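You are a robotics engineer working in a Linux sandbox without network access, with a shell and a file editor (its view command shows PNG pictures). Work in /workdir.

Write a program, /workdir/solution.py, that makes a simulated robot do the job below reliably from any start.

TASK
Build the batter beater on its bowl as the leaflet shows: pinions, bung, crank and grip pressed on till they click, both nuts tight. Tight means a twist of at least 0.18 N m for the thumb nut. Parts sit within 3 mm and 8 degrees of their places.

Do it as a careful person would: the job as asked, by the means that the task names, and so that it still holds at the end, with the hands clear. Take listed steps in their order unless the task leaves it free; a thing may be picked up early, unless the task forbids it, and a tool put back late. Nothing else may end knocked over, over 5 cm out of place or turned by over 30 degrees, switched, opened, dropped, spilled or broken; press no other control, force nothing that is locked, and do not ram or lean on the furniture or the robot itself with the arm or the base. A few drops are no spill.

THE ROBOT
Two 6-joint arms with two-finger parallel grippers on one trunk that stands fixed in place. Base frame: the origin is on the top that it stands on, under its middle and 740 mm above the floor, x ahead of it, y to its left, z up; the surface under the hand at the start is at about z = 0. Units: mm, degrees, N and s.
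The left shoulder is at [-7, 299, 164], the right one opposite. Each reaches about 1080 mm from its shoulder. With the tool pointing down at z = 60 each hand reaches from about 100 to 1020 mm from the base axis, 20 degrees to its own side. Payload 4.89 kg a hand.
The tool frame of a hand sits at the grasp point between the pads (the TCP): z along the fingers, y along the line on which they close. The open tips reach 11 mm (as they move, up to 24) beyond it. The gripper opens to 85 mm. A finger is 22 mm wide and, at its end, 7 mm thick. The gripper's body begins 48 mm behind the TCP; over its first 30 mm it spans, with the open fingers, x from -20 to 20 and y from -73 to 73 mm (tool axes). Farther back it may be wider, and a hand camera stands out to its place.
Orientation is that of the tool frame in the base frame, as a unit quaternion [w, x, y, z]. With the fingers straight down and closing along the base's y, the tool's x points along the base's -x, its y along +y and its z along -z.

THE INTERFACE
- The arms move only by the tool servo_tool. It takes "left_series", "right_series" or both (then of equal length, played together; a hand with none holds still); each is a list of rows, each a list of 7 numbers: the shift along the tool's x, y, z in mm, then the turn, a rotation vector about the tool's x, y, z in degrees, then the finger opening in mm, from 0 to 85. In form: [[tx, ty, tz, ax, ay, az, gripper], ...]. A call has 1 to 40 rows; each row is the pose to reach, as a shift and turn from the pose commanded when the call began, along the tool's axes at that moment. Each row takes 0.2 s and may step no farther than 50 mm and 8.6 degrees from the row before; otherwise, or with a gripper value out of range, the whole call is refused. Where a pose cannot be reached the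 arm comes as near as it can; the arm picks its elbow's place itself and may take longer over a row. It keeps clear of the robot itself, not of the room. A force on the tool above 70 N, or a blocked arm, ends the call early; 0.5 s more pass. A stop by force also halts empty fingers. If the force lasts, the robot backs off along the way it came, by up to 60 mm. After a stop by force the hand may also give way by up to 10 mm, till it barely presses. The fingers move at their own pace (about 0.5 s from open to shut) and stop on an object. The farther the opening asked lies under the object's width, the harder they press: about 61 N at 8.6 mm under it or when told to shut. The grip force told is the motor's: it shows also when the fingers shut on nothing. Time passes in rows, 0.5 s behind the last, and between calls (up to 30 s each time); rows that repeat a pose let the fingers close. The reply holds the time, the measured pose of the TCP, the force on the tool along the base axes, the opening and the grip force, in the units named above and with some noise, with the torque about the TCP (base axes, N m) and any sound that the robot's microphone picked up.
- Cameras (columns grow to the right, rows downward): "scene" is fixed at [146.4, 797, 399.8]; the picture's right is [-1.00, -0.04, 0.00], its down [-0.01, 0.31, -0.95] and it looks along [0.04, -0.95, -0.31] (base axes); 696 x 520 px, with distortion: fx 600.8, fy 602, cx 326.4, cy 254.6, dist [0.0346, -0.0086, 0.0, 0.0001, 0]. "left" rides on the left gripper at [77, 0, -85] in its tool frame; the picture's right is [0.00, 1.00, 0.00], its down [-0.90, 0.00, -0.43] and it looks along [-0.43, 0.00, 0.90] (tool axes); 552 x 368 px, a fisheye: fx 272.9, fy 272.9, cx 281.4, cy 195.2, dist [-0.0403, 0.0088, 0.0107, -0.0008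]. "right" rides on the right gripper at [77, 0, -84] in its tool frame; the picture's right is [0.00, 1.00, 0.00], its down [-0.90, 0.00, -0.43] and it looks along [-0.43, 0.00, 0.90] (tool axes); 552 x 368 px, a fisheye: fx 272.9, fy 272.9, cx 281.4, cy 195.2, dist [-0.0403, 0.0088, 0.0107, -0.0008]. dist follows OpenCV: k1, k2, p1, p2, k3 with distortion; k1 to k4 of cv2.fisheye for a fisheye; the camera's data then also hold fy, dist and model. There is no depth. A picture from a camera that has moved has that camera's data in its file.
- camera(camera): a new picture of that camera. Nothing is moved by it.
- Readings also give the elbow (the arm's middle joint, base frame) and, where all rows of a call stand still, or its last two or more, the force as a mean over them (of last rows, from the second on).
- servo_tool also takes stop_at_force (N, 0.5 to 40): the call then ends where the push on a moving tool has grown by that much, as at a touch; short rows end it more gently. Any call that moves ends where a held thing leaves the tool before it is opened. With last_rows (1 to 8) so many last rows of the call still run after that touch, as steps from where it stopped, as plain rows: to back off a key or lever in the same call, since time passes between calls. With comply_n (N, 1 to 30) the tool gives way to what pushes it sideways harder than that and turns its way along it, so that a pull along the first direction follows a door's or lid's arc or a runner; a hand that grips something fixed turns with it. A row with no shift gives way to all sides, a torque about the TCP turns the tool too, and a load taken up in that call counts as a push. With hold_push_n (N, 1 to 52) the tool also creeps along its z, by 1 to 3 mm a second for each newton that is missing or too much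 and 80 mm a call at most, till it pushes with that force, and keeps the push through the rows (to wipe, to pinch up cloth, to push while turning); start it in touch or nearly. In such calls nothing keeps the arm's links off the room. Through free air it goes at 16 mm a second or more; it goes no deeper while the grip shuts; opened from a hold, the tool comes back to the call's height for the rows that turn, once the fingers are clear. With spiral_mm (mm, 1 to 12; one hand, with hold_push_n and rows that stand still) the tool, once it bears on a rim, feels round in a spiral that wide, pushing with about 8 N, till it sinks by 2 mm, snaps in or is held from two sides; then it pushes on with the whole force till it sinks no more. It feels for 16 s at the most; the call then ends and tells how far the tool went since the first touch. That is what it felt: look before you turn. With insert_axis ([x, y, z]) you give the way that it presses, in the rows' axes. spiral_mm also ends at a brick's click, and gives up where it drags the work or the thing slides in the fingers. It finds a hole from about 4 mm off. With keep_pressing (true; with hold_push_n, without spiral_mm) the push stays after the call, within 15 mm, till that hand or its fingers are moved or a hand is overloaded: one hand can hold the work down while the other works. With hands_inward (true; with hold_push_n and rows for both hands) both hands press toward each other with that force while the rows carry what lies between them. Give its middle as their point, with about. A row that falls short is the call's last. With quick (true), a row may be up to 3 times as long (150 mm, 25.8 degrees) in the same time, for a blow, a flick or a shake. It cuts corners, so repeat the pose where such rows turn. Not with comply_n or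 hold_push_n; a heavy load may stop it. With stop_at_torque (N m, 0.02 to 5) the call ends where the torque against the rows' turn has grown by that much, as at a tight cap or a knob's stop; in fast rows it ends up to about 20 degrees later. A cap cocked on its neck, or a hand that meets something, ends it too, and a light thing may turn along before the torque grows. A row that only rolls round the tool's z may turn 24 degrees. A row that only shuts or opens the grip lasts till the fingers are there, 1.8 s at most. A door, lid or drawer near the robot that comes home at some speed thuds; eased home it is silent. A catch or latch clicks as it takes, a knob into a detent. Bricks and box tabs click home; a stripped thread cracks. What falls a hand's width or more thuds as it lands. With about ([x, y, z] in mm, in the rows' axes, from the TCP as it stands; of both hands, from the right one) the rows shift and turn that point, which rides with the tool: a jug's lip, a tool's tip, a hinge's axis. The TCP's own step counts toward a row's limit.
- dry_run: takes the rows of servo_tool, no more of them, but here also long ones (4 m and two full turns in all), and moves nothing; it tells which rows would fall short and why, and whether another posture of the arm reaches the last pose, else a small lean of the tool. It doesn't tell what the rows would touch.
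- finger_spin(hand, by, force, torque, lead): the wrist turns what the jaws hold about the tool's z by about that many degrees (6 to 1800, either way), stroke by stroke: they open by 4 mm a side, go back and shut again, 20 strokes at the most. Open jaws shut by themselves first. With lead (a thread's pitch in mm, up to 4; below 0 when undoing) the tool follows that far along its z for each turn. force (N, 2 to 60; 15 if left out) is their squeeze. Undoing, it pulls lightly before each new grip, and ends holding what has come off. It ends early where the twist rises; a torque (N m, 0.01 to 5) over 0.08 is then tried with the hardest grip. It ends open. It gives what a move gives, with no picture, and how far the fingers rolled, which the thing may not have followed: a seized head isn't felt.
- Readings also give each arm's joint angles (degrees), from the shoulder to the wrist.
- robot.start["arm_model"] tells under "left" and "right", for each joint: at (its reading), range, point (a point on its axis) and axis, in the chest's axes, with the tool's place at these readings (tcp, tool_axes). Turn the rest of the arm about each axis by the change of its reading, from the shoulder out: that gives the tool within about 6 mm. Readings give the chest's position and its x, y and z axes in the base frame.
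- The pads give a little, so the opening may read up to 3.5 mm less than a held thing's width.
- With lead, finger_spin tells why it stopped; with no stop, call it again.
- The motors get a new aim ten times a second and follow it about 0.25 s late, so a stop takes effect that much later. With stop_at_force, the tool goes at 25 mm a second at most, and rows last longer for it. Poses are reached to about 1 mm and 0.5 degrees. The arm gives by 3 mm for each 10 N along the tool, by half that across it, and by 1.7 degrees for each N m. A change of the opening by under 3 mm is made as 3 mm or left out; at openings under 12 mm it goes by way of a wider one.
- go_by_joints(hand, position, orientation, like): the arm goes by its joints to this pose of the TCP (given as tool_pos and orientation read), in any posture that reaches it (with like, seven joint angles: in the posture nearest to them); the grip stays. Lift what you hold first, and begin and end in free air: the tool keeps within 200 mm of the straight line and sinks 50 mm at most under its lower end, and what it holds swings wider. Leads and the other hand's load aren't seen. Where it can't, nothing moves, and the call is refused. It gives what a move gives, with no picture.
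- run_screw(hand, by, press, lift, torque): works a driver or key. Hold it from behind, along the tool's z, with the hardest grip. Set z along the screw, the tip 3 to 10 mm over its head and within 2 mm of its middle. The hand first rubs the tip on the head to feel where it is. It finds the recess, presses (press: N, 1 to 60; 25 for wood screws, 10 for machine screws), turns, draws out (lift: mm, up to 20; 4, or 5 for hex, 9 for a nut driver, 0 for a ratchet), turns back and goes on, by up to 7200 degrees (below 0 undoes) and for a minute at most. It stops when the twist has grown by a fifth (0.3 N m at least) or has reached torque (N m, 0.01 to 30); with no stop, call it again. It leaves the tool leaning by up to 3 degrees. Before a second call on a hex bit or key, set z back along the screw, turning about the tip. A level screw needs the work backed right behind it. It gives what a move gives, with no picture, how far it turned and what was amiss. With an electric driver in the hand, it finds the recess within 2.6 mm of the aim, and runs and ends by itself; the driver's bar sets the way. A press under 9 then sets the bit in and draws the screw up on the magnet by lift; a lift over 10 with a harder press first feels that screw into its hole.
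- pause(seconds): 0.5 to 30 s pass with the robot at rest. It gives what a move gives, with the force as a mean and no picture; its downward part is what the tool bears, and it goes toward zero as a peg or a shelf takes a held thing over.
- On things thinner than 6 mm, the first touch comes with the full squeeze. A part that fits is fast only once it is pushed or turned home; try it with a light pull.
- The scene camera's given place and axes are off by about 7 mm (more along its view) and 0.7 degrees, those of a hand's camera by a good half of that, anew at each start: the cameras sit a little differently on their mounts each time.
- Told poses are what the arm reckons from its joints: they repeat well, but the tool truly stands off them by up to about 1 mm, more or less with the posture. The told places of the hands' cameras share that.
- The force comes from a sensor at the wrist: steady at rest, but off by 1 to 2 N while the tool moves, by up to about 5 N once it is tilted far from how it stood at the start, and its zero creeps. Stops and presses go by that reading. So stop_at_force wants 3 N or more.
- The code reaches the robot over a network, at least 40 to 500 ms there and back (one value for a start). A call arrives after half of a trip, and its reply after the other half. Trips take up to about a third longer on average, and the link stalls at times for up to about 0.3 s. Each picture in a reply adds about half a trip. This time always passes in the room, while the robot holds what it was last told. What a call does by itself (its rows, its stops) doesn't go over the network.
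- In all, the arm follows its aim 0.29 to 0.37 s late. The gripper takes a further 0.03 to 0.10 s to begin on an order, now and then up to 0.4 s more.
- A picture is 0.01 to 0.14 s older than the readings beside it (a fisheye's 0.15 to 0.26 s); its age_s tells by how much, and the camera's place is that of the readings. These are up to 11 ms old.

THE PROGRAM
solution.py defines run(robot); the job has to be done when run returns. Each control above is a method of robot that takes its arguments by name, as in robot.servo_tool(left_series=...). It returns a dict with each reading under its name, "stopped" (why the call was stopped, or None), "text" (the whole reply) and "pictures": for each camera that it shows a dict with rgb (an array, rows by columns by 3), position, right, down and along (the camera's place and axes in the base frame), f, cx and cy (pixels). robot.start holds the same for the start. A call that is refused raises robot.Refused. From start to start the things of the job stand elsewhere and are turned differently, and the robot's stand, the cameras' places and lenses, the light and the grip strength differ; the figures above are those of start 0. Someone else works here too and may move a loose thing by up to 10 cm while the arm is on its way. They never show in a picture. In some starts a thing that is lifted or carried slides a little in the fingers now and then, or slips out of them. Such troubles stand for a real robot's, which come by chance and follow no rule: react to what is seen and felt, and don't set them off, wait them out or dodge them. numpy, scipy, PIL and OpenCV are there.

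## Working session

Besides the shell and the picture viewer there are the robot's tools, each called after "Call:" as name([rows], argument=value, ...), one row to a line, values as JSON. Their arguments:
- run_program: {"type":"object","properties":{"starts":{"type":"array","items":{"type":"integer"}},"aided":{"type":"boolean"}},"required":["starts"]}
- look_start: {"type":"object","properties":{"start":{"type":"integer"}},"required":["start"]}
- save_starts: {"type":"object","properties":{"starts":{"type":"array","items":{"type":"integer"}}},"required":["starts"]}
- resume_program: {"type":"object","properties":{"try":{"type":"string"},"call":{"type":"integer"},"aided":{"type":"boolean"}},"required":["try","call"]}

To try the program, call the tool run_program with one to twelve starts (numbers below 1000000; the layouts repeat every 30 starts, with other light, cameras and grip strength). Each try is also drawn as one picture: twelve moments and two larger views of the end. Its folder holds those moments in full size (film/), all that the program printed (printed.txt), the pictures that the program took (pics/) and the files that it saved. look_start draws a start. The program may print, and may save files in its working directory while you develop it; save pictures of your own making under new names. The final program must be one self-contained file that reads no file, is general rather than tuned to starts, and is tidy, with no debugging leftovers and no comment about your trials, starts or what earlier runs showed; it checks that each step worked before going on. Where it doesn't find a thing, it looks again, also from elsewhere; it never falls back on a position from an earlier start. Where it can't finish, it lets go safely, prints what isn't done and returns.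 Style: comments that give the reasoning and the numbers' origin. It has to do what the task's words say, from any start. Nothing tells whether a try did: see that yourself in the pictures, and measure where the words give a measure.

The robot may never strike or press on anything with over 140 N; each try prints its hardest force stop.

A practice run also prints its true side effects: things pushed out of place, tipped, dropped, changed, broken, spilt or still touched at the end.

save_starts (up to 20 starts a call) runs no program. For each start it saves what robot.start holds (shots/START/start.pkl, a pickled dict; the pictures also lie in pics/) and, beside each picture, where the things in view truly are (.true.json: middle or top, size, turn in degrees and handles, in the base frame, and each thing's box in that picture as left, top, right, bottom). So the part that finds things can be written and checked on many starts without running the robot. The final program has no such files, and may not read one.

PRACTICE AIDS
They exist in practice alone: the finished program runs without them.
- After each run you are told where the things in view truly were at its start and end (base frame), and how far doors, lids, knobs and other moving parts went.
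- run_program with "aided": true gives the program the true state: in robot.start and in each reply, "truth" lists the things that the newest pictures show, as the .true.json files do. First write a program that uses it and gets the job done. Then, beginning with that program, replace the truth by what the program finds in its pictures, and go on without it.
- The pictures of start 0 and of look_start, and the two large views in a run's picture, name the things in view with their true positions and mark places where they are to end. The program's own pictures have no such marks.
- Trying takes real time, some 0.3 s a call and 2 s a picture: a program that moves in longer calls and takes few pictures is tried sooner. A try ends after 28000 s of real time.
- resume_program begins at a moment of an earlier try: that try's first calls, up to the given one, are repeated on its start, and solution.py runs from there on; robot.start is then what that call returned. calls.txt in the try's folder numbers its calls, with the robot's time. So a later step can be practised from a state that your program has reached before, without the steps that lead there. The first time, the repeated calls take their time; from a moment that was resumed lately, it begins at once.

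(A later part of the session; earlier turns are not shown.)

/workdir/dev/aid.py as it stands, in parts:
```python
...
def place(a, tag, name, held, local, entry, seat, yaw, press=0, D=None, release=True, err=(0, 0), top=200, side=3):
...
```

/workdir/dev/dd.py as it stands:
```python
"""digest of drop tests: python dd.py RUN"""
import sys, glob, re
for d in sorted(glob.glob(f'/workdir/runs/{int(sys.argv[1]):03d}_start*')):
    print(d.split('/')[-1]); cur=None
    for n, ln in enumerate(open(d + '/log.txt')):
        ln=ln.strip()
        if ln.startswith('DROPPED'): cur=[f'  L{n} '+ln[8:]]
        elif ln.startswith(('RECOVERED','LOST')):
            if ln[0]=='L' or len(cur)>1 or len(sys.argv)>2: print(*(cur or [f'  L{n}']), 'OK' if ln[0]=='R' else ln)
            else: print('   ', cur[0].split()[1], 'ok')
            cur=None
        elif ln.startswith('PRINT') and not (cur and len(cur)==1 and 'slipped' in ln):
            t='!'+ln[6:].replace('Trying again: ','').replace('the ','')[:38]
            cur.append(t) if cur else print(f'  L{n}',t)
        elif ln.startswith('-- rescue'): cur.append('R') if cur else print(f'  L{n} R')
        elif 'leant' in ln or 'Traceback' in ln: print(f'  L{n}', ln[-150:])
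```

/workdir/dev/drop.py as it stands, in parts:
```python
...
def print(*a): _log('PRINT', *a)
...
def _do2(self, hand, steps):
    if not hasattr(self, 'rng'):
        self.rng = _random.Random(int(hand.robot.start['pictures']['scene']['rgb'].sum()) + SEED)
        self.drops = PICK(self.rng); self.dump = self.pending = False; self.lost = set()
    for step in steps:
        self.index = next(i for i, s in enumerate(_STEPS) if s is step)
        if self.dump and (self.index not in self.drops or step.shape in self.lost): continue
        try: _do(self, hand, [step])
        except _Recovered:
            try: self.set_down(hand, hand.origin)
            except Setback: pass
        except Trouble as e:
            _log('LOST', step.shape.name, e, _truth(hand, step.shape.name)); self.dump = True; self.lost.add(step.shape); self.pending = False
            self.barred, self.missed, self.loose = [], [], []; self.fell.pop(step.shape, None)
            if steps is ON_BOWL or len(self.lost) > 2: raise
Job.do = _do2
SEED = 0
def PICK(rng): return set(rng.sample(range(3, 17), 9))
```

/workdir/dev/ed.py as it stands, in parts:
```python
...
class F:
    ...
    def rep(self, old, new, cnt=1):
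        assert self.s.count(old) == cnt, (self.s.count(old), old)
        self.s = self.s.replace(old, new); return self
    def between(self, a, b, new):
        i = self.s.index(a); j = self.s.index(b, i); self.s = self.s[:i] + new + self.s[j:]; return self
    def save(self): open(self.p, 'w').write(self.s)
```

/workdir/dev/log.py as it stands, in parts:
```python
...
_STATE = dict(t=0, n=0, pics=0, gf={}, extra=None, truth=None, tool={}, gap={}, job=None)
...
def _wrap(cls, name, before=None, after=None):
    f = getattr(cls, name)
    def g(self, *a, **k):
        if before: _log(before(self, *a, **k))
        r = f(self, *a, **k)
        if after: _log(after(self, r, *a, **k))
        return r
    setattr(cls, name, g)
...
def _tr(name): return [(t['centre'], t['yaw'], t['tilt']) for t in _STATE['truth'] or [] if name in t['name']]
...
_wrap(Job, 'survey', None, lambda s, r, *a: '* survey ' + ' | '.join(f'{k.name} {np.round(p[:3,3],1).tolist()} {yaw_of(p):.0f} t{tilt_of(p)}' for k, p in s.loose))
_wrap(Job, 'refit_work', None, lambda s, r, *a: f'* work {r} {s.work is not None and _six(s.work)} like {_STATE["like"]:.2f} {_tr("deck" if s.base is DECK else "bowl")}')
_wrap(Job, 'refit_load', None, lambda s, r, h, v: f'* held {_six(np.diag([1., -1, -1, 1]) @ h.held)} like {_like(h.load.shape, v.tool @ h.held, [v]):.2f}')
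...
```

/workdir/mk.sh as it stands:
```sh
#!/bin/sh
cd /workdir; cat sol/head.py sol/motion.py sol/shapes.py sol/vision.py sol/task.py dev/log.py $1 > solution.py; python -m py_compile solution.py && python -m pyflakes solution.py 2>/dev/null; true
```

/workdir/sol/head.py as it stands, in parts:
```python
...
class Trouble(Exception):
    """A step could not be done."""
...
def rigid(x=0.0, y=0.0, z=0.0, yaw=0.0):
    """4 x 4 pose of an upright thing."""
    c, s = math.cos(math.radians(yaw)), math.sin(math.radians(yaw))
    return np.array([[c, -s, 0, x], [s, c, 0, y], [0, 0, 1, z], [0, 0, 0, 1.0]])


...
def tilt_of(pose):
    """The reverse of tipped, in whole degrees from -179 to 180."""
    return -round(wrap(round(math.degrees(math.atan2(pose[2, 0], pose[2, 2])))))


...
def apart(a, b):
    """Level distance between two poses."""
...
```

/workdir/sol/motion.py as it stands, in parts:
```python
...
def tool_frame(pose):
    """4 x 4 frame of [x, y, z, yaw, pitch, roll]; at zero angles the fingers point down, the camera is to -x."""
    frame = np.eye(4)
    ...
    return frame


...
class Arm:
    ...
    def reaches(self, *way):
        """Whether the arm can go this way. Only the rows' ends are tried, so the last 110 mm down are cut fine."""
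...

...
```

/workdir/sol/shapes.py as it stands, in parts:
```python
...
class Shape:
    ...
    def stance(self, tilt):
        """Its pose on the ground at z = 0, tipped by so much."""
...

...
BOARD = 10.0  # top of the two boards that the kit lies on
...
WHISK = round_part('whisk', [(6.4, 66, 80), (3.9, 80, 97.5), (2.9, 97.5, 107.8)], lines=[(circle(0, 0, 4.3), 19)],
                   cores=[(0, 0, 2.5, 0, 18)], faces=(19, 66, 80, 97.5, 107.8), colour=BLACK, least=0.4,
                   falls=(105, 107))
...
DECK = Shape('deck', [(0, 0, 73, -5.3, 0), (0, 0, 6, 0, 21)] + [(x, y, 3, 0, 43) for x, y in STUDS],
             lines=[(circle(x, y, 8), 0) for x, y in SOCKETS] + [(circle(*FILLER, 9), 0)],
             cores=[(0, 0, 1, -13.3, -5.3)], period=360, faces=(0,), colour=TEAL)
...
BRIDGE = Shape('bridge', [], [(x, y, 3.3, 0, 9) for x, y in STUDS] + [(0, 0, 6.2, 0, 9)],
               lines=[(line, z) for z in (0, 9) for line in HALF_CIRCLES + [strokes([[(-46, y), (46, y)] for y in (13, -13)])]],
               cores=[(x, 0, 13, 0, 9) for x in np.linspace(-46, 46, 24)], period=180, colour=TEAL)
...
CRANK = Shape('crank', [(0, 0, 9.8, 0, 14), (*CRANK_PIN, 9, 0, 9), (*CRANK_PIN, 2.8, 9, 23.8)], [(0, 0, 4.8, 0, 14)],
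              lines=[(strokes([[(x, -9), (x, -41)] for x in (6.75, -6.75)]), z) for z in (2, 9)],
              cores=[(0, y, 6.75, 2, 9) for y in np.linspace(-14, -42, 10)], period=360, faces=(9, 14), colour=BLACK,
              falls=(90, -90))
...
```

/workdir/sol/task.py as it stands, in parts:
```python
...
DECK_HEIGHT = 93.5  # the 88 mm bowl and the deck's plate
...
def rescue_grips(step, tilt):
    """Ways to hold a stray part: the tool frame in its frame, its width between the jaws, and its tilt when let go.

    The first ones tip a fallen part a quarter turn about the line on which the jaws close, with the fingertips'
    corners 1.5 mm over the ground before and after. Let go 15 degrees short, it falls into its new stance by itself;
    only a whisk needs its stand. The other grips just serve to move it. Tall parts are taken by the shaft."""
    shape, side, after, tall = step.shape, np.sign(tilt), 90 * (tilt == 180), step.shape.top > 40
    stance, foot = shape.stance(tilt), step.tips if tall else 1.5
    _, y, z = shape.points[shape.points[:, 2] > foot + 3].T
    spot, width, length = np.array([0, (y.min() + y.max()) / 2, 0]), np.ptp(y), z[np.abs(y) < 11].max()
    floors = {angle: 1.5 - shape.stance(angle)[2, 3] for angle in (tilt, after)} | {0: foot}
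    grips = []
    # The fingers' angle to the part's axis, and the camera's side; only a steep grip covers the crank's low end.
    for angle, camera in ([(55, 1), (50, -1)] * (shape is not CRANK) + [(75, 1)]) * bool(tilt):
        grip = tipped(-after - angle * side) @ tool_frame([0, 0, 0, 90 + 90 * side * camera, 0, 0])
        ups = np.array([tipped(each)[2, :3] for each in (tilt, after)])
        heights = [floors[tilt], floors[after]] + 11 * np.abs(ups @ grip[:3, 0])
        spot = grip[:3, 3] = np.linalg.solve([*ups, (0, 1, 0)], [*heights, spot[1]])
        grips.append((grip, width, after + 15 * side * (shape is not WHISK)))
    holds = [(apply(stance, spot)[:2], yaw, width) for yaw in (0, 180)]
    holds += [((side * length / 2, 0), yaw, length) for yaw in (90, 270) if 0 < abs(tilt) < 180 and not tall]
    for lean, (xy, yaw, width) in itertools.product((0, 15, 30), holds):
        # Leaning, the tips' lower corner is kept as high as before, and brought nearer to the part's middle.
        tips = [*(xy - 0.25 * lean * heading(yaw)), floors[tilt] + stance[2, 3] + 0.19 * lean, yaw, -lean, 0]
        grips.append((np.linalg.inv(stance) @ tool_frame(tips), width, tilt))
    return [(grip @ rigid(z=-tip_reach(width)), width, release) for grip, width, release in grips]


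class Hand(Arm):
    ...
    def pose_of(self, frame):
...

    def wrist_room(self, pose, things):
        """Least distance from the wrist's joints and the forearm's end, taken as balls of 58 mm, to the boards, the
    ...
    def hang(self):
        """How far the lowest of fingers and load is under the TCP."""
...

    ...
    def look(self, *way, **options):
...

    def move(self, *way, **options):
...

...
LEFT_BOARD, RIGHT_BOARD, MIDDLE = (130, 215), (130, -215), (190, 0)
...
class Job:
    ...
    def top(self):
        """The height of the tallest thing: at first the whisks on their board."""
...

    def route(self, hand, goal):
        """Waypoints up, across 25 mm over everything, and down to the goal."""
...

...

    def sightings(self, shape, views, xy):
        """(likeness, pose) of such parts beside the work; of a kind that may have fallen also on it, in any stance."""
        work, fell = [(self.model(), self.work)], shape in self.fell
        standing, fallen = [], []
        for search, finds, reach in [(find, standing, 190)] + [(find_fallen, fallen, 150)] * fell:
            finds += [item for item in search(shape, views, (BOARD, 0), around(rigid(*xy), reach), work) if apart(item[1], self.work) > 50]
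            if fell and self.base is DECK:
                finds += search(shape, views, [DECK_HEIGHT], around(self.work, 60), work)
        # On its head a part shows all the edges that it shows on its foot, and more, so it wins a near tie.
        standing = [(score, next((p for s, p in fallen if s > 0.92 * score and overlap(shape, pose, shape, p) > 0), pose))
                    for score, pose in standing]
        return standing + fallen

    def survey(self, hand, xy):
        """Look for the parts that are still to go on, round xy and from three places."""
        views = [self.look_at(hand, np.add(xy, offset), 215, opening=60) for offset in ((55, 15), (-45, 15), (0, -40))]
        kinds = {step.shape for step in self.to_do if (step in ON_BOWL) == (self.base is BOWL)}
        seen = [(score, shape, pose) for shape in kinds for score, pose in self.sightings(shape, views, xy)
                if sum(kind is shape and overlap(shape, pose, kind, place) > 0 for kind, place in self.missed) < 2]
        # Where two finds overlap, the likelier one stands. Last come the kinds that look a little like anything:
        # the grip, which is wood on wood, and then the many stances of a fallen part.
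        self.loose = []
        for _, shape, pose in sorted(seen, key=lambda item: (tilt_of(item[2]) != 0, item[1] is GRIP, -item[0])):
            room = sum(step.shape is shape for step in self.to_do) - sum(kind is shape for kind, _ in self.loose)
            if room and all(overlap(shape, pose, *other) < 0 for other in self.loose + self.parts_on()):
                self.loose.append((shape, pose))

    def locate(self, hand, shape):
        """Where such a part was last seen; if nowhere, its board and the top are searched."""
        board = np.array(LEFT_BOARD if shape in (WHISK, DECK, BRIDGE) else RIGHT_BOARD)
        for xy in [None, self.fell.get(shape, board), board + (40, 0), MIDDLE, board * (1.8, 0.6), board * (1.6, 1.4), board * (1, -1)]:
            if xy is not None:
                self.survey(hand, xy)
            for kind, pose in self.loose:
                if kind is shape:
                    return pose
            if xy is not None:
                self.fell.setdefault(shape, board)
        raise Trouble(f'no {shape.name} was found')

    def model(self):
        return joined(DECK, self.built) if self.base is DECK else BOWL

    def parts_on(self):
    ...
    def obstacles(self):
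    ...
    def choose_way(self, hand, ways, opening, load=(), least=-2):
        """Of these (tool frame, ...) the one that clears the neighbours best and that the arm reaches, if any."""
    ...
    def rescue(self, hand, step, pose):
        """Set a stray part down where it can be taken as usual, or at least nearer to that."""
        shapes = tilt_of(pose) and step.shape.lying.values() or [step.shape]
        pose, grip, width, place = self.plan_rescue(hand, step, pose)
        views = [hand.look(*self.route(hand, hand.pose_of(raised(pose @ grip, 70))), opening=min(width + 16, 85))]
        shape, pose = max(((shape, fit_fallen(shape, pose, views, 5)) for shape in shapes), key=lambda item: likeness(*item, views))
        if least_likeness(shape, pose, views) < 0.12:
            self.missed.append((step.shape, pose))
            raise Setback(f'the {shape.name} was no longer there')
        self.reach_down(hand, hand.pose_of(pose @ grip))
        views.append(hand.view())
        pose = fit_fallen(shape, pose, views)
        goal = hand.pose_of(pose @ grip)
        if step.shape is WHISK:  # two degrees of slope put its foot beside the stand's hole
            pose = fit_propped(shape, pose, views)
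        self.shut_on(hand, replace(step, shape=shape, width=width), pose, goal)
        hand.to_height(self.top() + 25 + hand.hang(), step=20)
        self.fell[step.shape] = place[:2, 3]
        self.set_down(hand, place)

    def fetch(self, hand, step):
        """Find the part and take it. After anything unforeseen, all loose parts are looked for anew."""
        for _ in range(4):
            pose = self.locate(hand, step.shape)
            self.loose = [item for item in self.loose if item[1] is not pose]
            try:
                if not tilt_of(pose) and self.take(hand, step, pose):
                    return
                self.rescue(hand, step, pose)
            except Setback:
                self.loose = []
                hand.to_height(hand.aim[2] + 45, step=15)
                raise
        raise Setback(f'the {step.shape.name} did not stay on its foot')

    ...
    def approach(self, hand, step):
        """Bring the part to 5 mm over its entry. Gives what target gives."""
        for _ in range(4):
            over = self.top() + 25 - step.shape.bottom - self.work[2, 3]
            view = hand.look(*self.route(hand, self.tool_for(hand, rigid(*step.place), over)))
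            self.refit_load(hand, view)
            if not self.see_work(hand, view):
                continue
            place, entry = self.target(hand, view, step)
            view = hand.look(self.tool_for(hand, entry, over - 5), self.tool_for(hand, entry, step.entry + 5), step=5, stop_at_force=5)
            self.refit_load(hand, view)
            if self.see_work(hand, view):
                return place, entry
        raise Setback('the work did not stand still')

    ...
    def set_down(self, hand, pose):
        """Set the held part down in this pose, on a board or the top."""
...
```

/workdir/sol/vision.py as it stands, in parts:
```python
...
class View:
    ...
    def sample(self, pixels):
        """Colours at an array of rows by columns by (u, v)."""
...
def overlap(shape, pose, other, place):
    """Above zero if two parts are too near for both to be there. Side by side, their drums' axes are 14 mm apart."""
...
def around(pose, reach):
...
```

```bash
cd /workdir && grep -n "DROPPED" runs/044*/log.txt | cut -c1-160; grep -o "bush \[[^|]*" runs/044_start58/log.txt | head -20 | tr '\n' ' '; echo; grep -o "bush \[[^|]*" runs/044_start59/log.txt | head -20 | tr '\n' ' '; uptime; ls -l --time-style=full-iso runs/044_start58/p0{00,40,80}.pkl runs/044_start59/p0{00,40,80}.pkl runs/044*/log.txt runs/043*/log.txt runs/043*/p000.pkl runs/043*/p040.pkl| awk '{print $7,$9}'
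```

```text
runs/044_start58/log.txt:192:DROPPED bush 1 [  29. -213.] [([5, -164, 17], -90, 0), ([33, -233, 17], 65, 180)]
runs/044_start58/log.txt:457:DROPPED bung 1 [ 181. -297.] []
runs/044_start58/log.txt:1779:DROPPED drive gear -2 [ 187. -165.] [([188, -166, 38], -90, 0)]
runs/044_start58/log.txt:1825:DROPPED pinion -2 [  62. -160.] [([63, -161, 15], -90, 0), ([63, -226, 15], -90, 0)]
runs/044_start58/log.txt:1871:DROPPED post 0 [ 120. -227.] [([120, -160, 24], -90, 0), ([121, -225, 24], -91, 0)]
runs/044_start58/log.txt:1917:DROPPED post -1 [ 121. -225.] [([120, -160, 24], -90, 0), ([122, -223, 24], -85, 0)]
runs/044_start58/log.txt:1963:DROPPED crank -2 [ 256. -175.] [([263, -187, 22], -120, 0)]
runs/044_start58/log.txt:2008:DROPPED grip 1 [ 183. -233.] []
runs/044_start59/log.txt:189:DROPPED bush -1 [   6. -165.] [([4, -214, 20], 176, 90), ([5, -232, 17], -89, 0)]
runs/044_start59/log.txt:590:DROPPED bung 1 [ 186. -298.] []
runs/044_start59/log.txt:636:DROPPED drive gear 1 [ 189. -169.] [([180, -165, 38], -93, 0)]
runs/044_start59/log.txt:692:DROPPED pinion 1 [  64. -163.] [([87, -129, 15], -91, 0), ([63, -230, 15], -90, 0)]
runs/044_start59/log.txt:738:DROPPED pinion 0 [  89. -130.] [([89, -129, 15], -92, 0), ([63, -230, 15], -90, 0)]
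runs/044_start59/log.txt:794:DROPPED post 2 [ 122. -231.] [([121, -164, 24], -90, 0), ([136, -199, 24], -106, 0)]
runs/044_start59/log.txt:839:DROPPED bridge 0 [240. 180.] [([236, 175, 15], -4, 0)]
runs/044_start59/log.txt:889:DROPPED thumb nut -1 [   6. -296.] [([6, -294, 17], -90, 0), ([63, -296, 17], -90, 0)]
runs/044_start59/log.txt:949:DROPPED crank 0 [ 259. -180.] [([276, -165, 17], -138, 162)]
bush [4.1, -230.2, 10.0] 0 t0  bush [4.2, -164.2, 10.0] 0 t0  bush [28.9, -212.7, 10.0] 0 t0  bush [4.2, -164.3, 10.0] 0 t0  bush [4.4, -164.2, 10.0] 0 t0  bush [32.8, -233.4, 24.1] 180 t180 bush [-0.07, 33.76, -5.92, 0.0, 0.0, 0.0] like 0.74 [([153.0, 15.0, 95.0], -79.0, 0), ([33.0, -233.0, 17.0], 65.0, 180)] bush [21.5, -234.0, 24.1] 180 t180 bush [12.5, -237.8, 24.1] 180 t180 bush [3.3, -238.7, 24.1] 180 t180 bush [0.2, -239.2, 24.1] 180 t180 bush [-11.5, -236.3, 24.1] 180 t180 bush [-12.7, -235.8, 24.1] 180 t180 bush [191.4, 158.1, 24.1] -180 t180 bush [-18.3, -229.5, 10.0] 0 t0  bush [-16.5, -225.8, 10.0] 0 t0  bush [-16.7, -225.3, 10.0] 0 t0  bush [-16.3, -225.7, 10.0] 0 t0  bush [-16.6, -225.1, 10.0] 0 t0  bush [-16.6, -225.6, 10.0] 0 t0  
bush [6.1, -164.8, 10.0] 0 t0  bush [6.0, -230.8, 10.0] 0 t0  bush [5.7, -233.0, 10.0] 0 t0  bush [3.4, -214.6, 24.1] 180 t180 bush [-0.01, 34.13, -6.05, -0.0, 0.0, -0.0] like 0.76 [([4.0, -214.0, 20.0], 176.0, 90), ([171.0, 6.0, 95.0], -97.0, 0)] bush [4.0, -221.8, 19.8] 84 t90 bush [399.0, 152.3, 14.1] 180 t180 bush [394.4, 152.0, 14.1] -180 t180 bush [190.8, 139.6, 24.1] -180 t180 bush [343.0, -424.6, 24.1] -180 t180 bush [186.1, 133.7, 14.1] 180 t180 bush [184.1, 226.2, 24.1] 180 t180 bush [177.0, 133.8, 24.1] -180 t180 bush [([391, 153, 10], 1, 90), ([171, 6, 95], -97, 0)]  07:46:30 up  2:15,  0 users,  load average: 0.18, 0.60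, 0.90
06:22:35.426013392 runs/043_start56/log.txt
05:46:32.031815590 runs/043_start56/p000.pkl
05:58:56.258010311 runs/043_start56/p040.pkl
06:01:06.750071265 runs/043_start57/log.txt
05:46:33.288357990 runs/043_start57/p000.pkl
05:51:40.434096698 runs/043_start57/p040.pkl
07:44:54.749791573 runs/044_start58/log.txt
06:26:13.998536517 runs/044_start58/p000.pkl
06:31:19.904805258 runs/044_start58/p040.pkl
06:40:34.073639116 runs/044_start58/p080.pkl
07:32:48.178043337 runs/044_start59/log.txt
06:26:15.213218361 runs/044_start59/p000.pkl
06:32:01.757816457 runs/044_start59/p040.pkl
06:42:11.479703400 runs/044_start59/p080.pkl
```

```bash
cd /workdir && cat dev/knock.txt dev/resume.py; L=runs/044_start58/log.txt; sed -n '457,700p' $L | grep -v "  pic" | cut -c1-110 | sed -e 's/\(\* survey\).*/\1/' | uniq -c | head -40; grep -o "bung \[[^|]*" $L | sed -n '18,30p' | tr '\n' ' '; sed -n '2008,2200p' $L | grep  "grasp\|PRINT\|STOP\|survey" | sed -e 's/\(\* survey\).*\(grip [^|]*\).*/\1 \2/' | cut -c1-150 | head -30
```

```text
ST = {s.shape: s for s in ON_BOWL + ON_DECK}
def lay(hand, shape, tilt, spot, yaws=range(0, 360, 30)):
    step = ST[shape]; job.fetch(hand, step); home = hand.origin; job.set_down(hand, home)
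    job.survey(hand, home[:2, 3]); home = min((p for k, p in job.loose if k is shape), key=lambda p: apart(p, home)); job.loose = [it for it in job.loose if it[1] is not home]
    for grip, width, release in rescue_grips(step, tilt):
        if tilt and release == tilt: break
        pick = job.choose_way(hand, [(home @ rigid(yaw=y) @ grip, home @ rigid(yaw=y)) for y in range(0, 360, int(shape.period or 30))], width + 16, least=1)
        drop = pick and job.choose_way(hand, [(p @ grip, p) for y in yaws for p in [rigid(*spot, y) @ shape.stance(tilt)]], width + 8, apply(np.linalg.inv(grip), shape.points[::5]), 0)
        if drop:
            hand.move(*job.route(hand, hand.pose_of(raised(pick[0], 70))), opening=min(width + 16, 85))
            job.reach_down(hand, hand.pose_of(pick[0])); job.shut_on(hand, replace(step, width=width), pick[1], hand.pose_of(pick[0]))
            hand.to_height(job.top() + 25 + hand.hang(), step=20); job.set_down(hand, drop[1]); job.fell[shape] = np.array(spot[:2])
            return home
    raise Trouble('cannot lay')
def again(hand, shape, home):
    _log('==== test', shape.name)
    others = [i for i, s in enumerate(job.to_do) if s.shape is shape]
    try:
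        for _ in range(4):
            job.survey(hand, job.fell[shape])
            _log('TRUTH', _tr(shape.name.split()[-1]))
            # keep only the stray one of this kind
            stray = [it for it in job.loose if it[0] is shape and (tilt_of(it[1]) or apart(it[1], rigid(*job.fell[shape])) < 30)]
            job.loose = stray + [it for it in job.loose if not any(it is s for s in stray)]
            if not stray: print(shape.name, 'NOT FOUND'); return
            pose = job.loose.pop(0)[1]
            try:
                if not tilt_of(pose) and job.take(hand, ST[shape], pose):
                    job.set_down(hand, home); print(shape.name, 'ok'); return
                job.rescue(hand, ST[shape], pose)
            except Setback as e:
                print(shape.name, e); hand.to_height(hand.aim[2] + 45)
        print(shape.name, 'gave up')
    finally:
        job.fell.pop(shape); job.loose = []
"""python dev/resume.py RUN START PIC < body : builds solution.py that goes on from that picture's state"""
import sys, pickle, subprocess, textwrap
run, start, n = map(int, sys.argv[1:4])
d = pickle.load(open(f'/workdir/runs/{run:03d}_start{start}/p{n:03d}.pkl', 'rb'))
L = lambda a: f'np.array({a.tolist()})'
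src = f'''

def _resumed(robot):
    job = Job(robot)
    SH = {{s.name: s for s in (BOWL, WHISK, DECK, BUSH, BUNG, WASHER, GEAR, PINION, POST, BRIDGE, NUT, CRANK, GRIP)}}
    job.left.mount[:], job.right.mount[:] = {L(d['mounts'][0])}, {L(d['mounts'][1])}
    job.work, job.base = {L(d['work'])}, SH[{d['base']!r}]
    job.built = [{', '.join(f"(SH[{k!r}], {L(p)})" for k, p in d['built'])}]
    job.to_do = (ON_BOWL + ON_DECK)[-{d['todo']}:]
    left, right = job.left, job.right
    for h in (left, right):
        h.read(robot.start, h.yaw); h.aim = h.pose.copy(); h.opening = min(h.gap, 85)
    def show(tag, *names):
        t = robot.camera(camera='scene')['truth']; t = t['things'] if isinstance(t, dict) else t
        _log('SHOW', tag, [(x['name'], x['centre'], x['yaw'], x['tilt']) for x in t if any(n in x['name'] for n in names)])
{textwrap.indent(sys.stdin.read(), '    ')}

def run(robot):
    try: _resumed(_Spy(robot))
    except Exception: _log(_tb.format_exc()); _b.print(_tb.format_exc()[-600:])
'''
open('/workdir/dev/x.py', 'w').write(src)
subprocess.run(['/workdir/mk.sh', 'dev/x.py'])
print('picture was call', d['call'])
      1 DROPPED bung 1 [ 181. -297.] []
      1 PRINT Trying again: the bung slipped out.
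      1 ==== bung (-40, -33) t=905 #321
      1   l 907s #322 [205.8, -195.5, 214.3, -89.8, 0.0, 0.2] err [0.1, 0.1, -0.7, 0.2, 0.0, 0.2] F [-0.5, 0.6, -0.3] 
      1   l 909s #324 [105.7, -195.3, 215.1, -89.8, 0.0, 0.2] err [0.0, 0.3, 0.1, 0.2, 0.0, 0.2] F [0.5, 0.4, -0.3] Mz
      1   l 910s #326 [151.1, -250.7, 215.0, -90.4, 0.2, -0.2] err [0.4, -0.1, 0.0, -0.4, 0.2, -0.2] F [-0.7, 0.5, -0.
      1 * survey
      1 -- take
      1   dry  2: the arm would meet the other arm; short by 15.0 mm and 0.0 degrees
      1   dry  2: the arm would meet the other arm; short by 5.0 mm and 2.0 degrees;
      1   dry  3: the arm would meet the other arm; short by 22.0 mm and 18.0 degree
      1   dry  2: the arm would meet the other arm; short by 26.0 mm and 8.0 degrees
      1   dry  4: the arm would meet the other arm; short by 6.0 mm and 6.0 degrees;
      1   dry  2: the arm would meet the other arm; short by 14.0 mm and 1.0 degrees
      1   dry  2: the arm would meet the other arm; short by 5.0 mm and 2.0 degrees;
      1   dry  4: the arm would meet the other arm; short by 21.0 mm and 18.0 degree
      1   dry  2: the arm would meet the other arm; short by 26.0 mm and 8.0 degrees
      1   dry  4: the arm would meet the other arm; short by 6.0 mm and 6.0 degrees;
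      1   dry  2: the arm would meet the other arm; short by 16.0 mm and 1.0 degrees
      1   dry  2: the arm would meet the other arm; short by 6.0 mm and 2.0 degrees;
      1   dry  4: the arm would meet the other arm; short by 22.0 mm and 18.0 degree
      1   dry  2: the arm would meet the other arm; short by 28.0 mm and 8.0 degrees
      1   dry  4: the arm would meet the other arm; short by 5.0 mm and 6.0 degrees;
      1   dry  2: the arm would meet the other arm; short by 13.0 mm and 1.0 degrees
      1   dry  2: the arm would meet the other arm; short by 3.0 mm and 1.0 degrees;
      1   dry  4: the arm would meet the other arm; short by 21.0 mm and 18.0 degree
      1   dry  2: the arm would meet the other arm; short by 25.0 mm and 8.0 degrees
      1   dry  4: the arm would meet the other arm; short by 6.0 mm and 7.0 degrees;
      1   dry  2: the arm would meet the other arm; short by 17.0 mm and 1.0 degrees
      1   dry  2: the arm would meet the other arm; short by 6.0 mm and 2.0 degrees;
      1   dry  4: the arm would meet the other arm; short by 22.0 mm and 18.0 degree
      1   dry  2: the arm would meet the other arm; short by 30.0 mm and 9.0 degrees
      1   dry  4: the arm would meet the other arm; short by 7.0 mm and 7.0 degrees;
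      1   no way
      1 -- rescue
      1   dry  3: the arm would meet the other arm; short by 5.0 mm and 4.0 degrees;
      1   dry  4: the arm would meet the other arm; short by 5.0 mm and 6.0 degrees;
      1   dry  7: the arm would meet the other arm; short by 43.0 mm and 0.0 degrees
      1   dry  5: the arm would meet the other arm; short by 13.0 mm and 22.0 degree
      1   dry  4: the arm would meet the other arm; short by 10.0 mm and 13.0 degree
bung [99.0, -342.3, 0.0] 0 t0  bung [99.2, -342.6, 0.0] 0 t0  bung [99.0, -342.3, 0.0] 0 t0  bung [99.1, -342.4, 0.0] 0 t0  bung [] bung [99.0, -342.4, 0.0] 0 t0  bung [99.2, -342.4, 0.0] 0 t0  bung [99.0, -342.3, 0.0] 0 t0  bung [99.0, -342.4, 0.0] 0 t0  bung [99.1, -342.7, 0.0] 0 t0  bung [99.1, -342.4, 0.0] 0 t0  bung [99.1, -342.3, 0.0] 0 t0  bung [105.7, -334.5, 10.0] 0 t0  PRINT Trying again: the grip slipped out.
* survey grip [6.5, -289.5, 0.0] 0 t0
* grasp [-90.  -0.] at [   7. -289.   38.]
PRINT Trying again: the grip was no longer there.
* survey grip [188.4, -209.1, 19.7] -160 t86
* grasp [20. 31.] at [ 167. -217.   38.]
* grasp [-120.  -40.] at [395. 152.  30.]
* survey bridge [270.4, 202.6, 10.0] 75 t0 | bung [399.4, 161.9, 10.0] 0 t0 | post [129.2, -47.1, 101.4] 124 t90 | post [268.7, 281.3, 17.9] -2 t90
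* survey grip [277.5, -150.0, 9.7] 97 t86
* grasp [-82.9  11. ] at [ 275. -133.   27.]
* grasp [  0. -60.] at [411. 160.  24.]
  l 1945s #1729 [277.0, -133.3, 34.2, -85.3, 10.9, 0.0] err [0.1, 0.5, 7.0, 0.0, -0.1, 0.0] F [-0.8, -0.1, 1.2] Mz 0.04 gap 38.9 0.4 {'stop_at_force':
PRINT Trying again: the fingers met something on their way down.
* survey bridge [270.5, 202.4, 10.0] 75 t0 | bung [399.4, 161.7, 10.0] 0 t0 | post [262.9, 89.8, 7.9] 3 t90 | post [266.8, 284.0, 7.9] -2 t90 | crank 
* survey grip [277.6, -149.6, 9.7] 98 t86
* grasp [-82.1  -0. ] at [ 276. -137.   26.]
* grasp [-120.   -0.] at [406. 171.  26.]
* grasp [-120.   31.] at [412. 180.  28.]
  l 2027s #1749 [277.7, -139.0, 32.6, -82.9, -0.2, 0.0] err [0.5, -0.1, 7.1, 0.2, -0.2, 0.0] F [0.3, -0.5, 0.8] Mz 0.03 gap 38.9 0.0 {'stop_at_force':
PRINT Trying again: the fingers met something on their way down.
* survey bridge [270.3, 202.5, 10.0] 75 t0 | bung [399.5, 161.9, 10.0] 0 t0 | post [129.0, -47.6, 101.4] 124 t90 | post [262.9, 90.7, 7.9] 0 t90
* survey grip [277.7, -149.5, 9.7] 98 t86
* grasp [-82.3 -15. ] at [ 276. -139.   28.]
* grasp [-120.  -15.] at [405. 169.  28.]
* grasp [-120.   31.] at [412. 180.  28.]
PRINT Trying again: the grip was no longer there.
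* survey bridge [270.3, 202.4, 10.0] 75 t0 | bung [399.4, 162.1, 10.0] 0 t0 | post [262.8, 90.8, 7.9] -0 t90 | post [266.9, 284.1, 7.9] -3 t90
* survey grip [277.7, -150.0, 9.7] 100 t86
* grasp [-80.4  11. ] at [ 275. -133.   27.]
* grasp [  0. -60.] at [411. 160.  24.]
```

```bash
cd /workdir && cp -r sol bak/sol_044 && cd dev && python - <<'E'
from ed import F
f=F('sol/task.py')
f.rep("""    # The fingers' angle to the part's axis, and the camera's side; only a steep grip covers the crank's low end.
    for angle, camera in ([(55, 1), (50, -1)] * (shape is not CRANK) + [(75, 1)]) * bool(tilt):""",
"""    # The fingers' lean after the turn, and the camera's side. Only a steep grip reaches down to the crank's thin end,
    # or to the collar of a part that stands on its head.
    for angle, camera in ([(55, 1), (50, -1)] * (shape is not CRANK and not after) + [(75, 1)]) * bool(tilt):""")
f.between("    def sightings(","    def survey(",'''    def sightings(self, shape, views, xy, reach):
        """(likeness, pose) of such parts beside the work; of a kind that may have fallen also on it, in any stance."""
        work, fell, middle = [(self.model(), self.work)], shape in self.fell, rigid(*xy)
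        standing, fallen = [], []
        for search, finds in [(find, standing)] + [(find_fallen, fallen)] * fell:
            finds += [item for item in search(shape, views, (BOARD, 0), around(middle, reach), work) if apart(item[1], self.work) > 50]
            if fell and self.base is DECK and apart(middle, self.work) < reach + 60:
                finds += search(shape, views, [DECK_HEIGHT], around(self.work, 60), work)
        # On its head a part shows all the edges that it shows on its foot, and more, so it wins a near tie.
        standing = [(score, next((p for s, p in fallen if s > 0.92 * score and overlap(shape, pose, shape, p) > 0), pose))
                    for score, pose in standing]
        return standing + fallen

''')
f.rep("self.sightings(shape, views, xy)","self.sightings(shape, views, xy, 180)")
f.between("    def locate(","    def model(",'''    def inspect(self, hand, shape, pose):
        """The pose of a part that may have fallen, if it is there. From afar its stances look much alike, and so do
        the board and the top under it; from near by and from three sides they don't."""
        (x, y, z), views = shape.middle(pose), []
        for turn in (0.65, 1.5, 2.35):
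            way = self.choose_way(hand, [(tool_frame([x, y, z + over, hand.yaw * turn, 0, 0]),) for over in (85, 130, 175)], 85, least=2)
            if way:
                views.append(hand.look(*self.route(hand, hand.pose_of(way[0])), opening=85))
        if not views:
            return pose
        seen = [item for item in self.sightings(shape, views, (x, y), 30 + shape.radius * (shape is CRANK))
                if all(overlap(shape, item[1], *other) < 0 for other in self.loose + self.parts_on())]
        if seen:
            return max(seen, key=lambda item: item[0])[1]
        self.missed += [(shape, pose)] * 2
        return None

    def locate(self, hand, shape):
        """Take such a part off the list of the loose ones; if there is none, its board and the top are searched."""
        board = np.array(LEFT_BOARD if shape in (WHISK, DECK, BRIDGE) else RIGHT_BOARD)
        for xy in [None, self.fell.get(shape, board), board + (40, 0), MIDDLE, board * (1.8, 0.6), board * (1.6, 1.4), board * (1, -1)]:
            if xy is not None:
                self.survey(hand, xy)
            for pose in [pose for kind, pose in self.loose if kind is shape]:
                self.loose = [item for item in self.loose if item[1] is not pose]
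                pose = self.inspect(hand, shape, pose) if shape.falls and shape in self.fell else pose
                if pose is not None:
                    return pose
            if xy is not None:
                self.fell.setdefault(shape, board)
        raise Trouble(f'no {shape.name} was found')

''')
f.rep("""            self.loose = [item for item in self.loose if item[1] is not pose]
            try:
                if not tilt_of""","""            try:
                if not tilt_of""")
f.rep("""        self.fell[step.shape] = place[:2, 3]
        self.set_down(hand, place)
""","""        self.fell[step.shape], others = place[:2, 3], self.loose
        self.set_down(hand, place)
        self.loose = [(step.shape, place)] + others
""")
f.save()
f=F('dev/log.py')
f.rep("_wrap(Job, 'refit_work'","""_wrap(Job, 'inspect', lambda s, h, sh, p: f'-- inspect {sh.name} p{_STATE["pics"]} {np.round(sh.middle(p)).tolist()} t{tilt_of(p)}', lambda s, r, h, sh, p: f'* inspected p{_STATE["pics"]} ' + (f'{np.round(sh.middle(r)).tolist()} t{tilt_of(r)}' if r is not None else 'None') + f' {_tr(sh.name)}')
_wrap(Job, 'refit_work'""")
f.save()
f=F('dev/drop.py')
f.between("            over = self.top() + 25","            finally:",'''            R = self.rng; self.home = hand.origin; self.dropped = step.shape
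            for _ in range(30):
                x, y = hand.origin[:2, 3] + [R.uniform(-30, 50), R.uniform(-20, 60) * hand.side]
                goal = np.array([x, y, 85 + hand.hang() + 50 * (step.shape is WHISK), hand.yaw * R.uniform(0.8, 2), R.uniform(-55, -40), R.uniform(-15, 15)])
                if hand.wrist_room(goal, self.obstacles()) > 20 and hand.reaches(*self.route(hand, goal)): break
            k = lift = 0
            try:
                hand.move(*self.route(hand, goal)); hand.move(step.width + 14, step.width + 14, step.width + 14, [x, y, 230], [x, y, 230, hand.yaw, 0, 0], 0)
''')
f.rep("""            finally:
""","""            finally:
                hand.move([*hand.aim[:2], 230], [*hand.aim[:2], 230, hand.yaw, 0, 0])
""")
f.rep("def PICK(rng): return set(rng.sample(range(3, 17), 9))","""def PICK(rng): return {4, 5, 6, 7, 11, 14, 15, 16}
_persist = persist
def persist(n, *a): return _persist(min(n, 4), *a)""")
f.rep("try: self.set_down(hand, hand.origin)","try: self.set_down(hand, self.home)")
f.rep("len(self.lost) > 2","len(self.lost) > 4")
f.save()
f=F('dev/dd.py')
f.rep("""        elif ln.startswith('-- rescue')""","""        elif ln.startswith('-- inspect'): ins=ln.split(' p')[-1]
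        elif ln.startswith('* inspected'):
            t='\\n      I'+ins.replace('.0','').replace(', ',',')+' -> '+ln.split(' ',3)[3].replace('.0','').replace(', ',',')
            cur.append(t) if cur else print(f'  L{n}',t)
        elif ln.startswith('-- rescue')""")
f.save()
E
cd .. && ./mk.sh dev/drop.py
```

```text
(no output)
```

Call:
run_program(starts=[60,61], aided=true)

```text
start 60: the program ran to its end; ended at 2382 s after 1171 calls; force stops 0; side effects: none; picture: runs/045_start60/film.png
truly, at the start (base frame, mm): whisking bowl middle [153.0, -13.0, 44.0], turned -88.0 degrees; wire whisk head middle [192.0, 245.0, 64.0], turned -90.0 degrees; wire whisk head middle [192.0, 155.0, 64.0], turned -90.0 degrees; gear deck middle [52.0, 200.0, 39.0], turned -90.0 degrees; beater bush middle [5.0, -164.0, 17.0], turned -90.0 degrees; bridge post middle [121.0, -164.0, 24.0], turned -90.0 degrees; beater bush middle [5.0, -230.0, 17.0], turned -90.0 degrees; bridge post middle [121.0, -230.0, 24.0], turned -90.0 degrees; gear washer middle [121.0, -296.0, 15.0], turned -90.0 degrees; drive gear middle [188.0, -168.0, 38.0], turned -90.0 degrees; gear bridge middle [262.0, 200.0, 15.0], turned 0.0 degrees; small pinion middle [63.0, -164.0, 15.0], turned -90.0 degrees; thumb nut middle [5.0, -296.0, 17.0], turned -90.0 degrees; small pinion middle [63.0, -230.0, 15.0], turned -90.0 degrees; thumb nut middle [63.0, -296.0, 17.0], turned -90.0 degrees; beater crank middle [258.0, -204.0, 22.0], turned -90.0 degrees
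truly, at the end (base frame, mm): whisking bowl middle [167.0, -11.0, 44.0], turned -87.0 degrees; wire whisk head middle [166.0, 22.0, 59.0], turned -88.0 degrees; gear deck middle [167.0, -12.0, 109.0], turned -87.0 degrees; beater bush middle [169.0, -46.0, 95.0], turned -26.0 degrees; bridge post middle [121.0, -230.0, 24.0], turned -90.0 degrees; beater bush middle [166.0, 22.0, 95.0], turned -87.0 degrees; bridge post middle [88.0, -292.0, 18.0], turned 15.0 degrees; gear washer middle [121.0, -296.0, 15.0], turned -95.0 degrees; drive gear middle [237.0, -77.0, 15.0], turned 22.0 degrees; gear bridge middle [262.0, 200.0, 15.0], turned 0.0 degrees; small pinion middle [63.0, -164.0, 15.0], turned -90.0 degrees; thumb nut middle [57.0, -194.0, 17.0], turned 40.0 degrees; small pinion middle [61.0, -230.0, 15.0], turned -91.0 degrees; thumb nut middle [63.0, -296.0, 17.0], turned -90.0 degrees; beater crank middle [258.0, -204.0, 22.0], turned -88.0 degrees; crank grip middle [186.0, -244.0, 27.0], turned 140.0 degrees

start 61: the program ran to its end; ended at 2485 s after 1093 calls; force stops 0; side effects: none; picture: runs/045_start61/film.png
truly, at the start (base frame, mm): whisking bowl middle [174.0, -27.0, 44.0], turned -88.0 degrees; wire whisk head middle [190.0, 265.0, 64.0], turned -88.0 degrees; wire whisk head middle [193.0, 175.0, 64.0], turned -88.0 degrees; gear deck middle [52.0, 216.0, 39.0], turned -88.0 degrees; beater bush middle [5.0, -164.0, 17.0], turned -90.0 degrees; bridge post middle [121.0, -164.0, 24.0], turned -90.0 degrees; beater bush middle [5.0, -230.0, 17.0], turned -90.0 degrees; bridge post middle [121.0, -230.0, 24.0], turned -90.0 degrees; gear washer middle [121.0, -296.0, 15.0], turned -90.0 degrees; drive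 gear middle [188.0, -168.0, 38.0], turned -90.0 degrees; gear bridge middle [262.0, 222.0, 15.0], turned 2.0 degrees; small pinion middle [63.0, -164.0, 15.0], turned -90.0 degrees; thumb nut middle [5.0, -296.0, 17.0], turned -90.0 degrees; small pinion middle [63.0, -230.0, 15.0], turned -90.0 degrees; thumb nut middle [63.0, -296.0, 17.0], turned -90.0 degrees; beater crank middle [258.0, -204.0, 22.0], turned -90.0 degrees
truly, at the end (base frame, mm): whisking bowl middle [174.0, -25.0, 44.0], turned -88.0 degrees; wire whisk head middle [173.0, 9.0, 59.0], turned -86.0 degrees; wire whisk head middle [174.0, -59.0, 59.0], turned -86.0 degrees; gear deck middle [173.0, -24.0, 109.0], turned -88.0 degrees; beater bush middle [174.0, -58.0, 95.0], turned 153.0 degrees; bridge post middle [121.0, -230.0, 24.0], turned -90.0 degrees; beater bush middle [173.0, 10.0, 95.0], turned -89.0 degrees; bridge post middle [93.0, -187.0, 18.0], turned -51.0 degrees; gear washer middle [121.0, -295.0, 15.0], turned 136.0 degrees; drive gear middle [151.0, -272.0, 25.0], turned -92.0 degrees; gear bridge middle [262.0, 222.0, 15.0], turned 2.0 degrees; small pinion middle [62.0, -163.0, 15.0], turned -90.0 degrees; thumb nut middle [67.0, -187.0, 22.0], turned 144.0 degrees; small pinion middle [63.0, -229.0, 15.0], turned -90.0 degrees; thumb nut middle [6.0, -295.0, 17.0], turned -90.0 degrees; beater crank middle [303.0, -165.0, 15.0], turned -90.0 degrees
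```

```bash
cd /workdir && python dev/dd.py 45
```

```text
045_start60
  L228 bush 0 [   6. -164.] [([22, -159, 17], -30, 0), ([166, 21, 95], -87, 0)] 
      I50 [22,-159,17] t0 -> [22,-160,17] t0 [([22,-159,17],-30,0),([166,21,95],-87,0)] !bush was not between fingers. 
      I58 [13,-227,17] t0 -> [13,-227,17] t0 [([13,-226,17],-29,0),([166,21,95],-87,0)] OK
  L341 bung 0 [ 185. -298.] [] 
      I71 [170,-194,19] t0 -> [171,-195,19] t0 [] !bung was not between fingers. 
      I79 [170,-195,19] t0 -> [170,-195,19] t0 [] !bung was not between fingers. 
      I87 [171,-194,19] t0 -> [171,-195,19] t0 [] LOST bung the bung was not between the fingers []
  L466 washer 0 [ 122. -296.] [([160, -229, 15], -69, 180)] 
      I100 [161,-229,15] t0 -> [161,-229,15] t0 [([160,-229,15],-69,180)] !fingers met something on their way dow 
      I107 [161,-229,15] t0 -> [161,-229,15] t0 [([160,-229,15],-69,180)] !fingers met something on their way dow 
      I114 [161,-229,15] t0 -> [161,-229,15] t0 [([160,-229,15],-69,180)] OK
  L588 drive gear 0 [ 189. -168.] [([241, -82, 15], 35, 113)] 
      I133 [262,111,13] t113 -> [230,113,13] t113 [([241,-82,15],35,113)] R !hand found no way to drive gear. 
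      I145 [262,111,13] t113 -> [232,113,13] t113 [([241,-82,15],35,113)] R !hand found no way to drive gear. 
      I154 [264,-270,13] t113 -> None [([241,-82,15],35,113)] 
      I160 [262,111,13] t113 -> [232,113,13] t113 [([241,-82,15],35,113)] R LOST drive gear the hand found no way to the drive gear [([241, -82, 15], 35, 113)]
  L1150 post 0 [ 122. -231.] [([121, -164, 24], -90, 0), ([88, -292, 18], 15, 90)] 
      I171 [122,-164,24] t0 -> [122,-164,24] t0 [([121,-164,24],-90,0),([88,-292,18],15,90)] OK
  L1237 thumb nut 0 [   6. -296.] [([57, -194, 17], 40, 180), ([63, -296, 17], -90, 0)] 
      I184 [64,-296,17] t0 -> [64,-296,17] t0 [([57,-194,17],40,180),([63,-296,17],-90,0)] R !hand found no way to thumb nut. 
      I189 [64,-296,17] t0 -> [63,-296,17] t0 [([57,-194,17],40,180),([63,-296,17],-90,0)] R !hand found no way to thumb nut. 
      I194 [64,-296,17] t0 -> [63,-296,17] t0 [([57,-194,17],40,180),([63,-296,17],-90,0)] R LOST thumb nut the hand found no way to the thumb nut [([57, -194, 17], 40, 180), ([63, -296, 17], -90, 0)]
  L1526 crank 0 [ 258. -180.] [([283, -88, 10], -177, 90)] 
      I204 [283,-87,10] t-90 -> [283,-88,10] t-90 [([283,-88,10],-177,90)] R !fingers met something on their way dow 
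      I211 [283,-87,10] t-90 -> [283,-88,10] t-90 [([283,-88,10],-177,90)] R 
      I216 [373,158,10] t-90 -> [375,158,10] t-90 [([374,158,10],-150,90)] R 
      I220 [397,136,14] t-15 -> [400,136,12] t0 [([399,136,12],-90,0)] OK
  L1741 grip 0 [ 187. -244.] [] 
      I232 [143,-235,21] t86 -> [143,-235,21] t86 [] R 
      I237 [392,174,11] t86 -> [393,173,11] t86 [] R 
      I241 [402,164,19] t15 -> [394,155,17] t0 [] OK
  L1880 !The batter beater is built.
045_start61
  L216 bush 0 [   5. -163.] [([60, -138, 20], -64, 90), ([173, 6, 95], -89, 0)] 
      I49 [58,-138,17] t180 -> [59,-137,20] t90 [([60,-138,20],-64,90),([173,6,95],-89,0)] R 
      I54 [396,166,10] t90 -> [397,167,10] t90 [([397,167,10],-154,90),([173,6,95],-89,0)] R 
      I58 [401,162,9] t15 -> [400,159,7] t0 [([400,159,7],151,0),([173,6,95],-89,0)] OK
  L394 bung 0 [ 185. -298.] [] 
      I70 [184,-237,19] t0 -> None [] 
      I76 [220,-185,22] t90 -> [219,-186,22] t90 [] R !fingers met something on their way dow 
      I83 [221,-185,19] t0 -> [219,-186,22] t90 [] R !fingers met something on their way dow 
      I90 [221,-185,19] t180 -> [219,-186,22] t90 [] R LOST bung the fingers met something on their way down []
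  L770 washer 0 [ 121. -295.] [([182, -242, 15], 47, 180)] 
      I102 [183,-241,15] t0 -> [182,-241,15] t0 [([182,-242,15],47,180)] !fingers met something on their way dow 
      I109 [183,-241,15] t0 -> [183,-241,15] t0 [([182,-242,15],47,180)] !fingers met something on their way dow 
      I116 [182,-241,15] t0 -> [182,-240,15] t0 [([182,-241,15],47,180)] OK
  L893 drive gear 0 [ 186. -167.] [([150, -268, 25], -101, 113)] 
      I132 [263,-157,13] t113 -> None [([150,-268,25],-101,113)] 
      I141 [155,-269,23] t113 -> [155,-269,23] t113 [([150,-268,25],-101,113)] R !drive gear was no longer there. 
      I157 [153,-266,13] t113 -> [155,-269,23] t113 [([150,-268,25],-101,113)] R !drive gear was no longer there. 
      I176 [263,-305,13] t113 -> [255,-305,13] t113 [([150,-268,25],-101,113)] R LOST drive gear the hand found no way to the drive gear [([150, -268, 25], -101, 113)]
  L1366 post 0 [ 121. -229.] [([121, -163, 24], -90, 0), ([69, -197, 18], -58, 90)] 
      I187 [122,-162,24] t0 -> [121,-163,24] t0 [([121,-163,24],-90,0),([69,-197,18],-58,90)] OK
  L1436 thumb nut 0 [   5. -295.] [([67, -187, 22], 144, 90), ([63, -295, 17], -90, 0)] 
      I200 [63,-295,17] t0 -> [63,-295,17] t0 [([67,-187,22],144,90),([63,-295,17],-90,0)] OK
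  L1515 crank 0 [ 258. -178.] [([303, -165, 15], -90, 38)] 
      I215 [307,-163,10] t90 -> [254,-123,10] t-90 [([303,-165,15],-90,38)] R !crank was no longer there. 
      I222 [300,-164,20] t90 -> [247,-123,10] t-90 [([303,-165,15],-90,38)] R !crank was no longer there. 
      I229 [300,-164,20] t90 -> [247,-123,10] t-90 [([303,-165,15],-90,38)] R LOST crank the crank was no longer there [([303, -165, 15], -90, 38)]
  L1727 
      I239 [236,-265,21] t86 -> [235,-265,21] t86 []
  L1728 R
  L1760 
      I244 [402,164,19] t15 -> [399,160,17] t0 []
  L1774 grip 0 [399. 161.] [] 
      I254 [59,-193,21] t86 -> None [] 
      I266 [279,-315,11] t86 -> None [] LOST grip no grip was found []
  L1850 !The batter beater is built.
```

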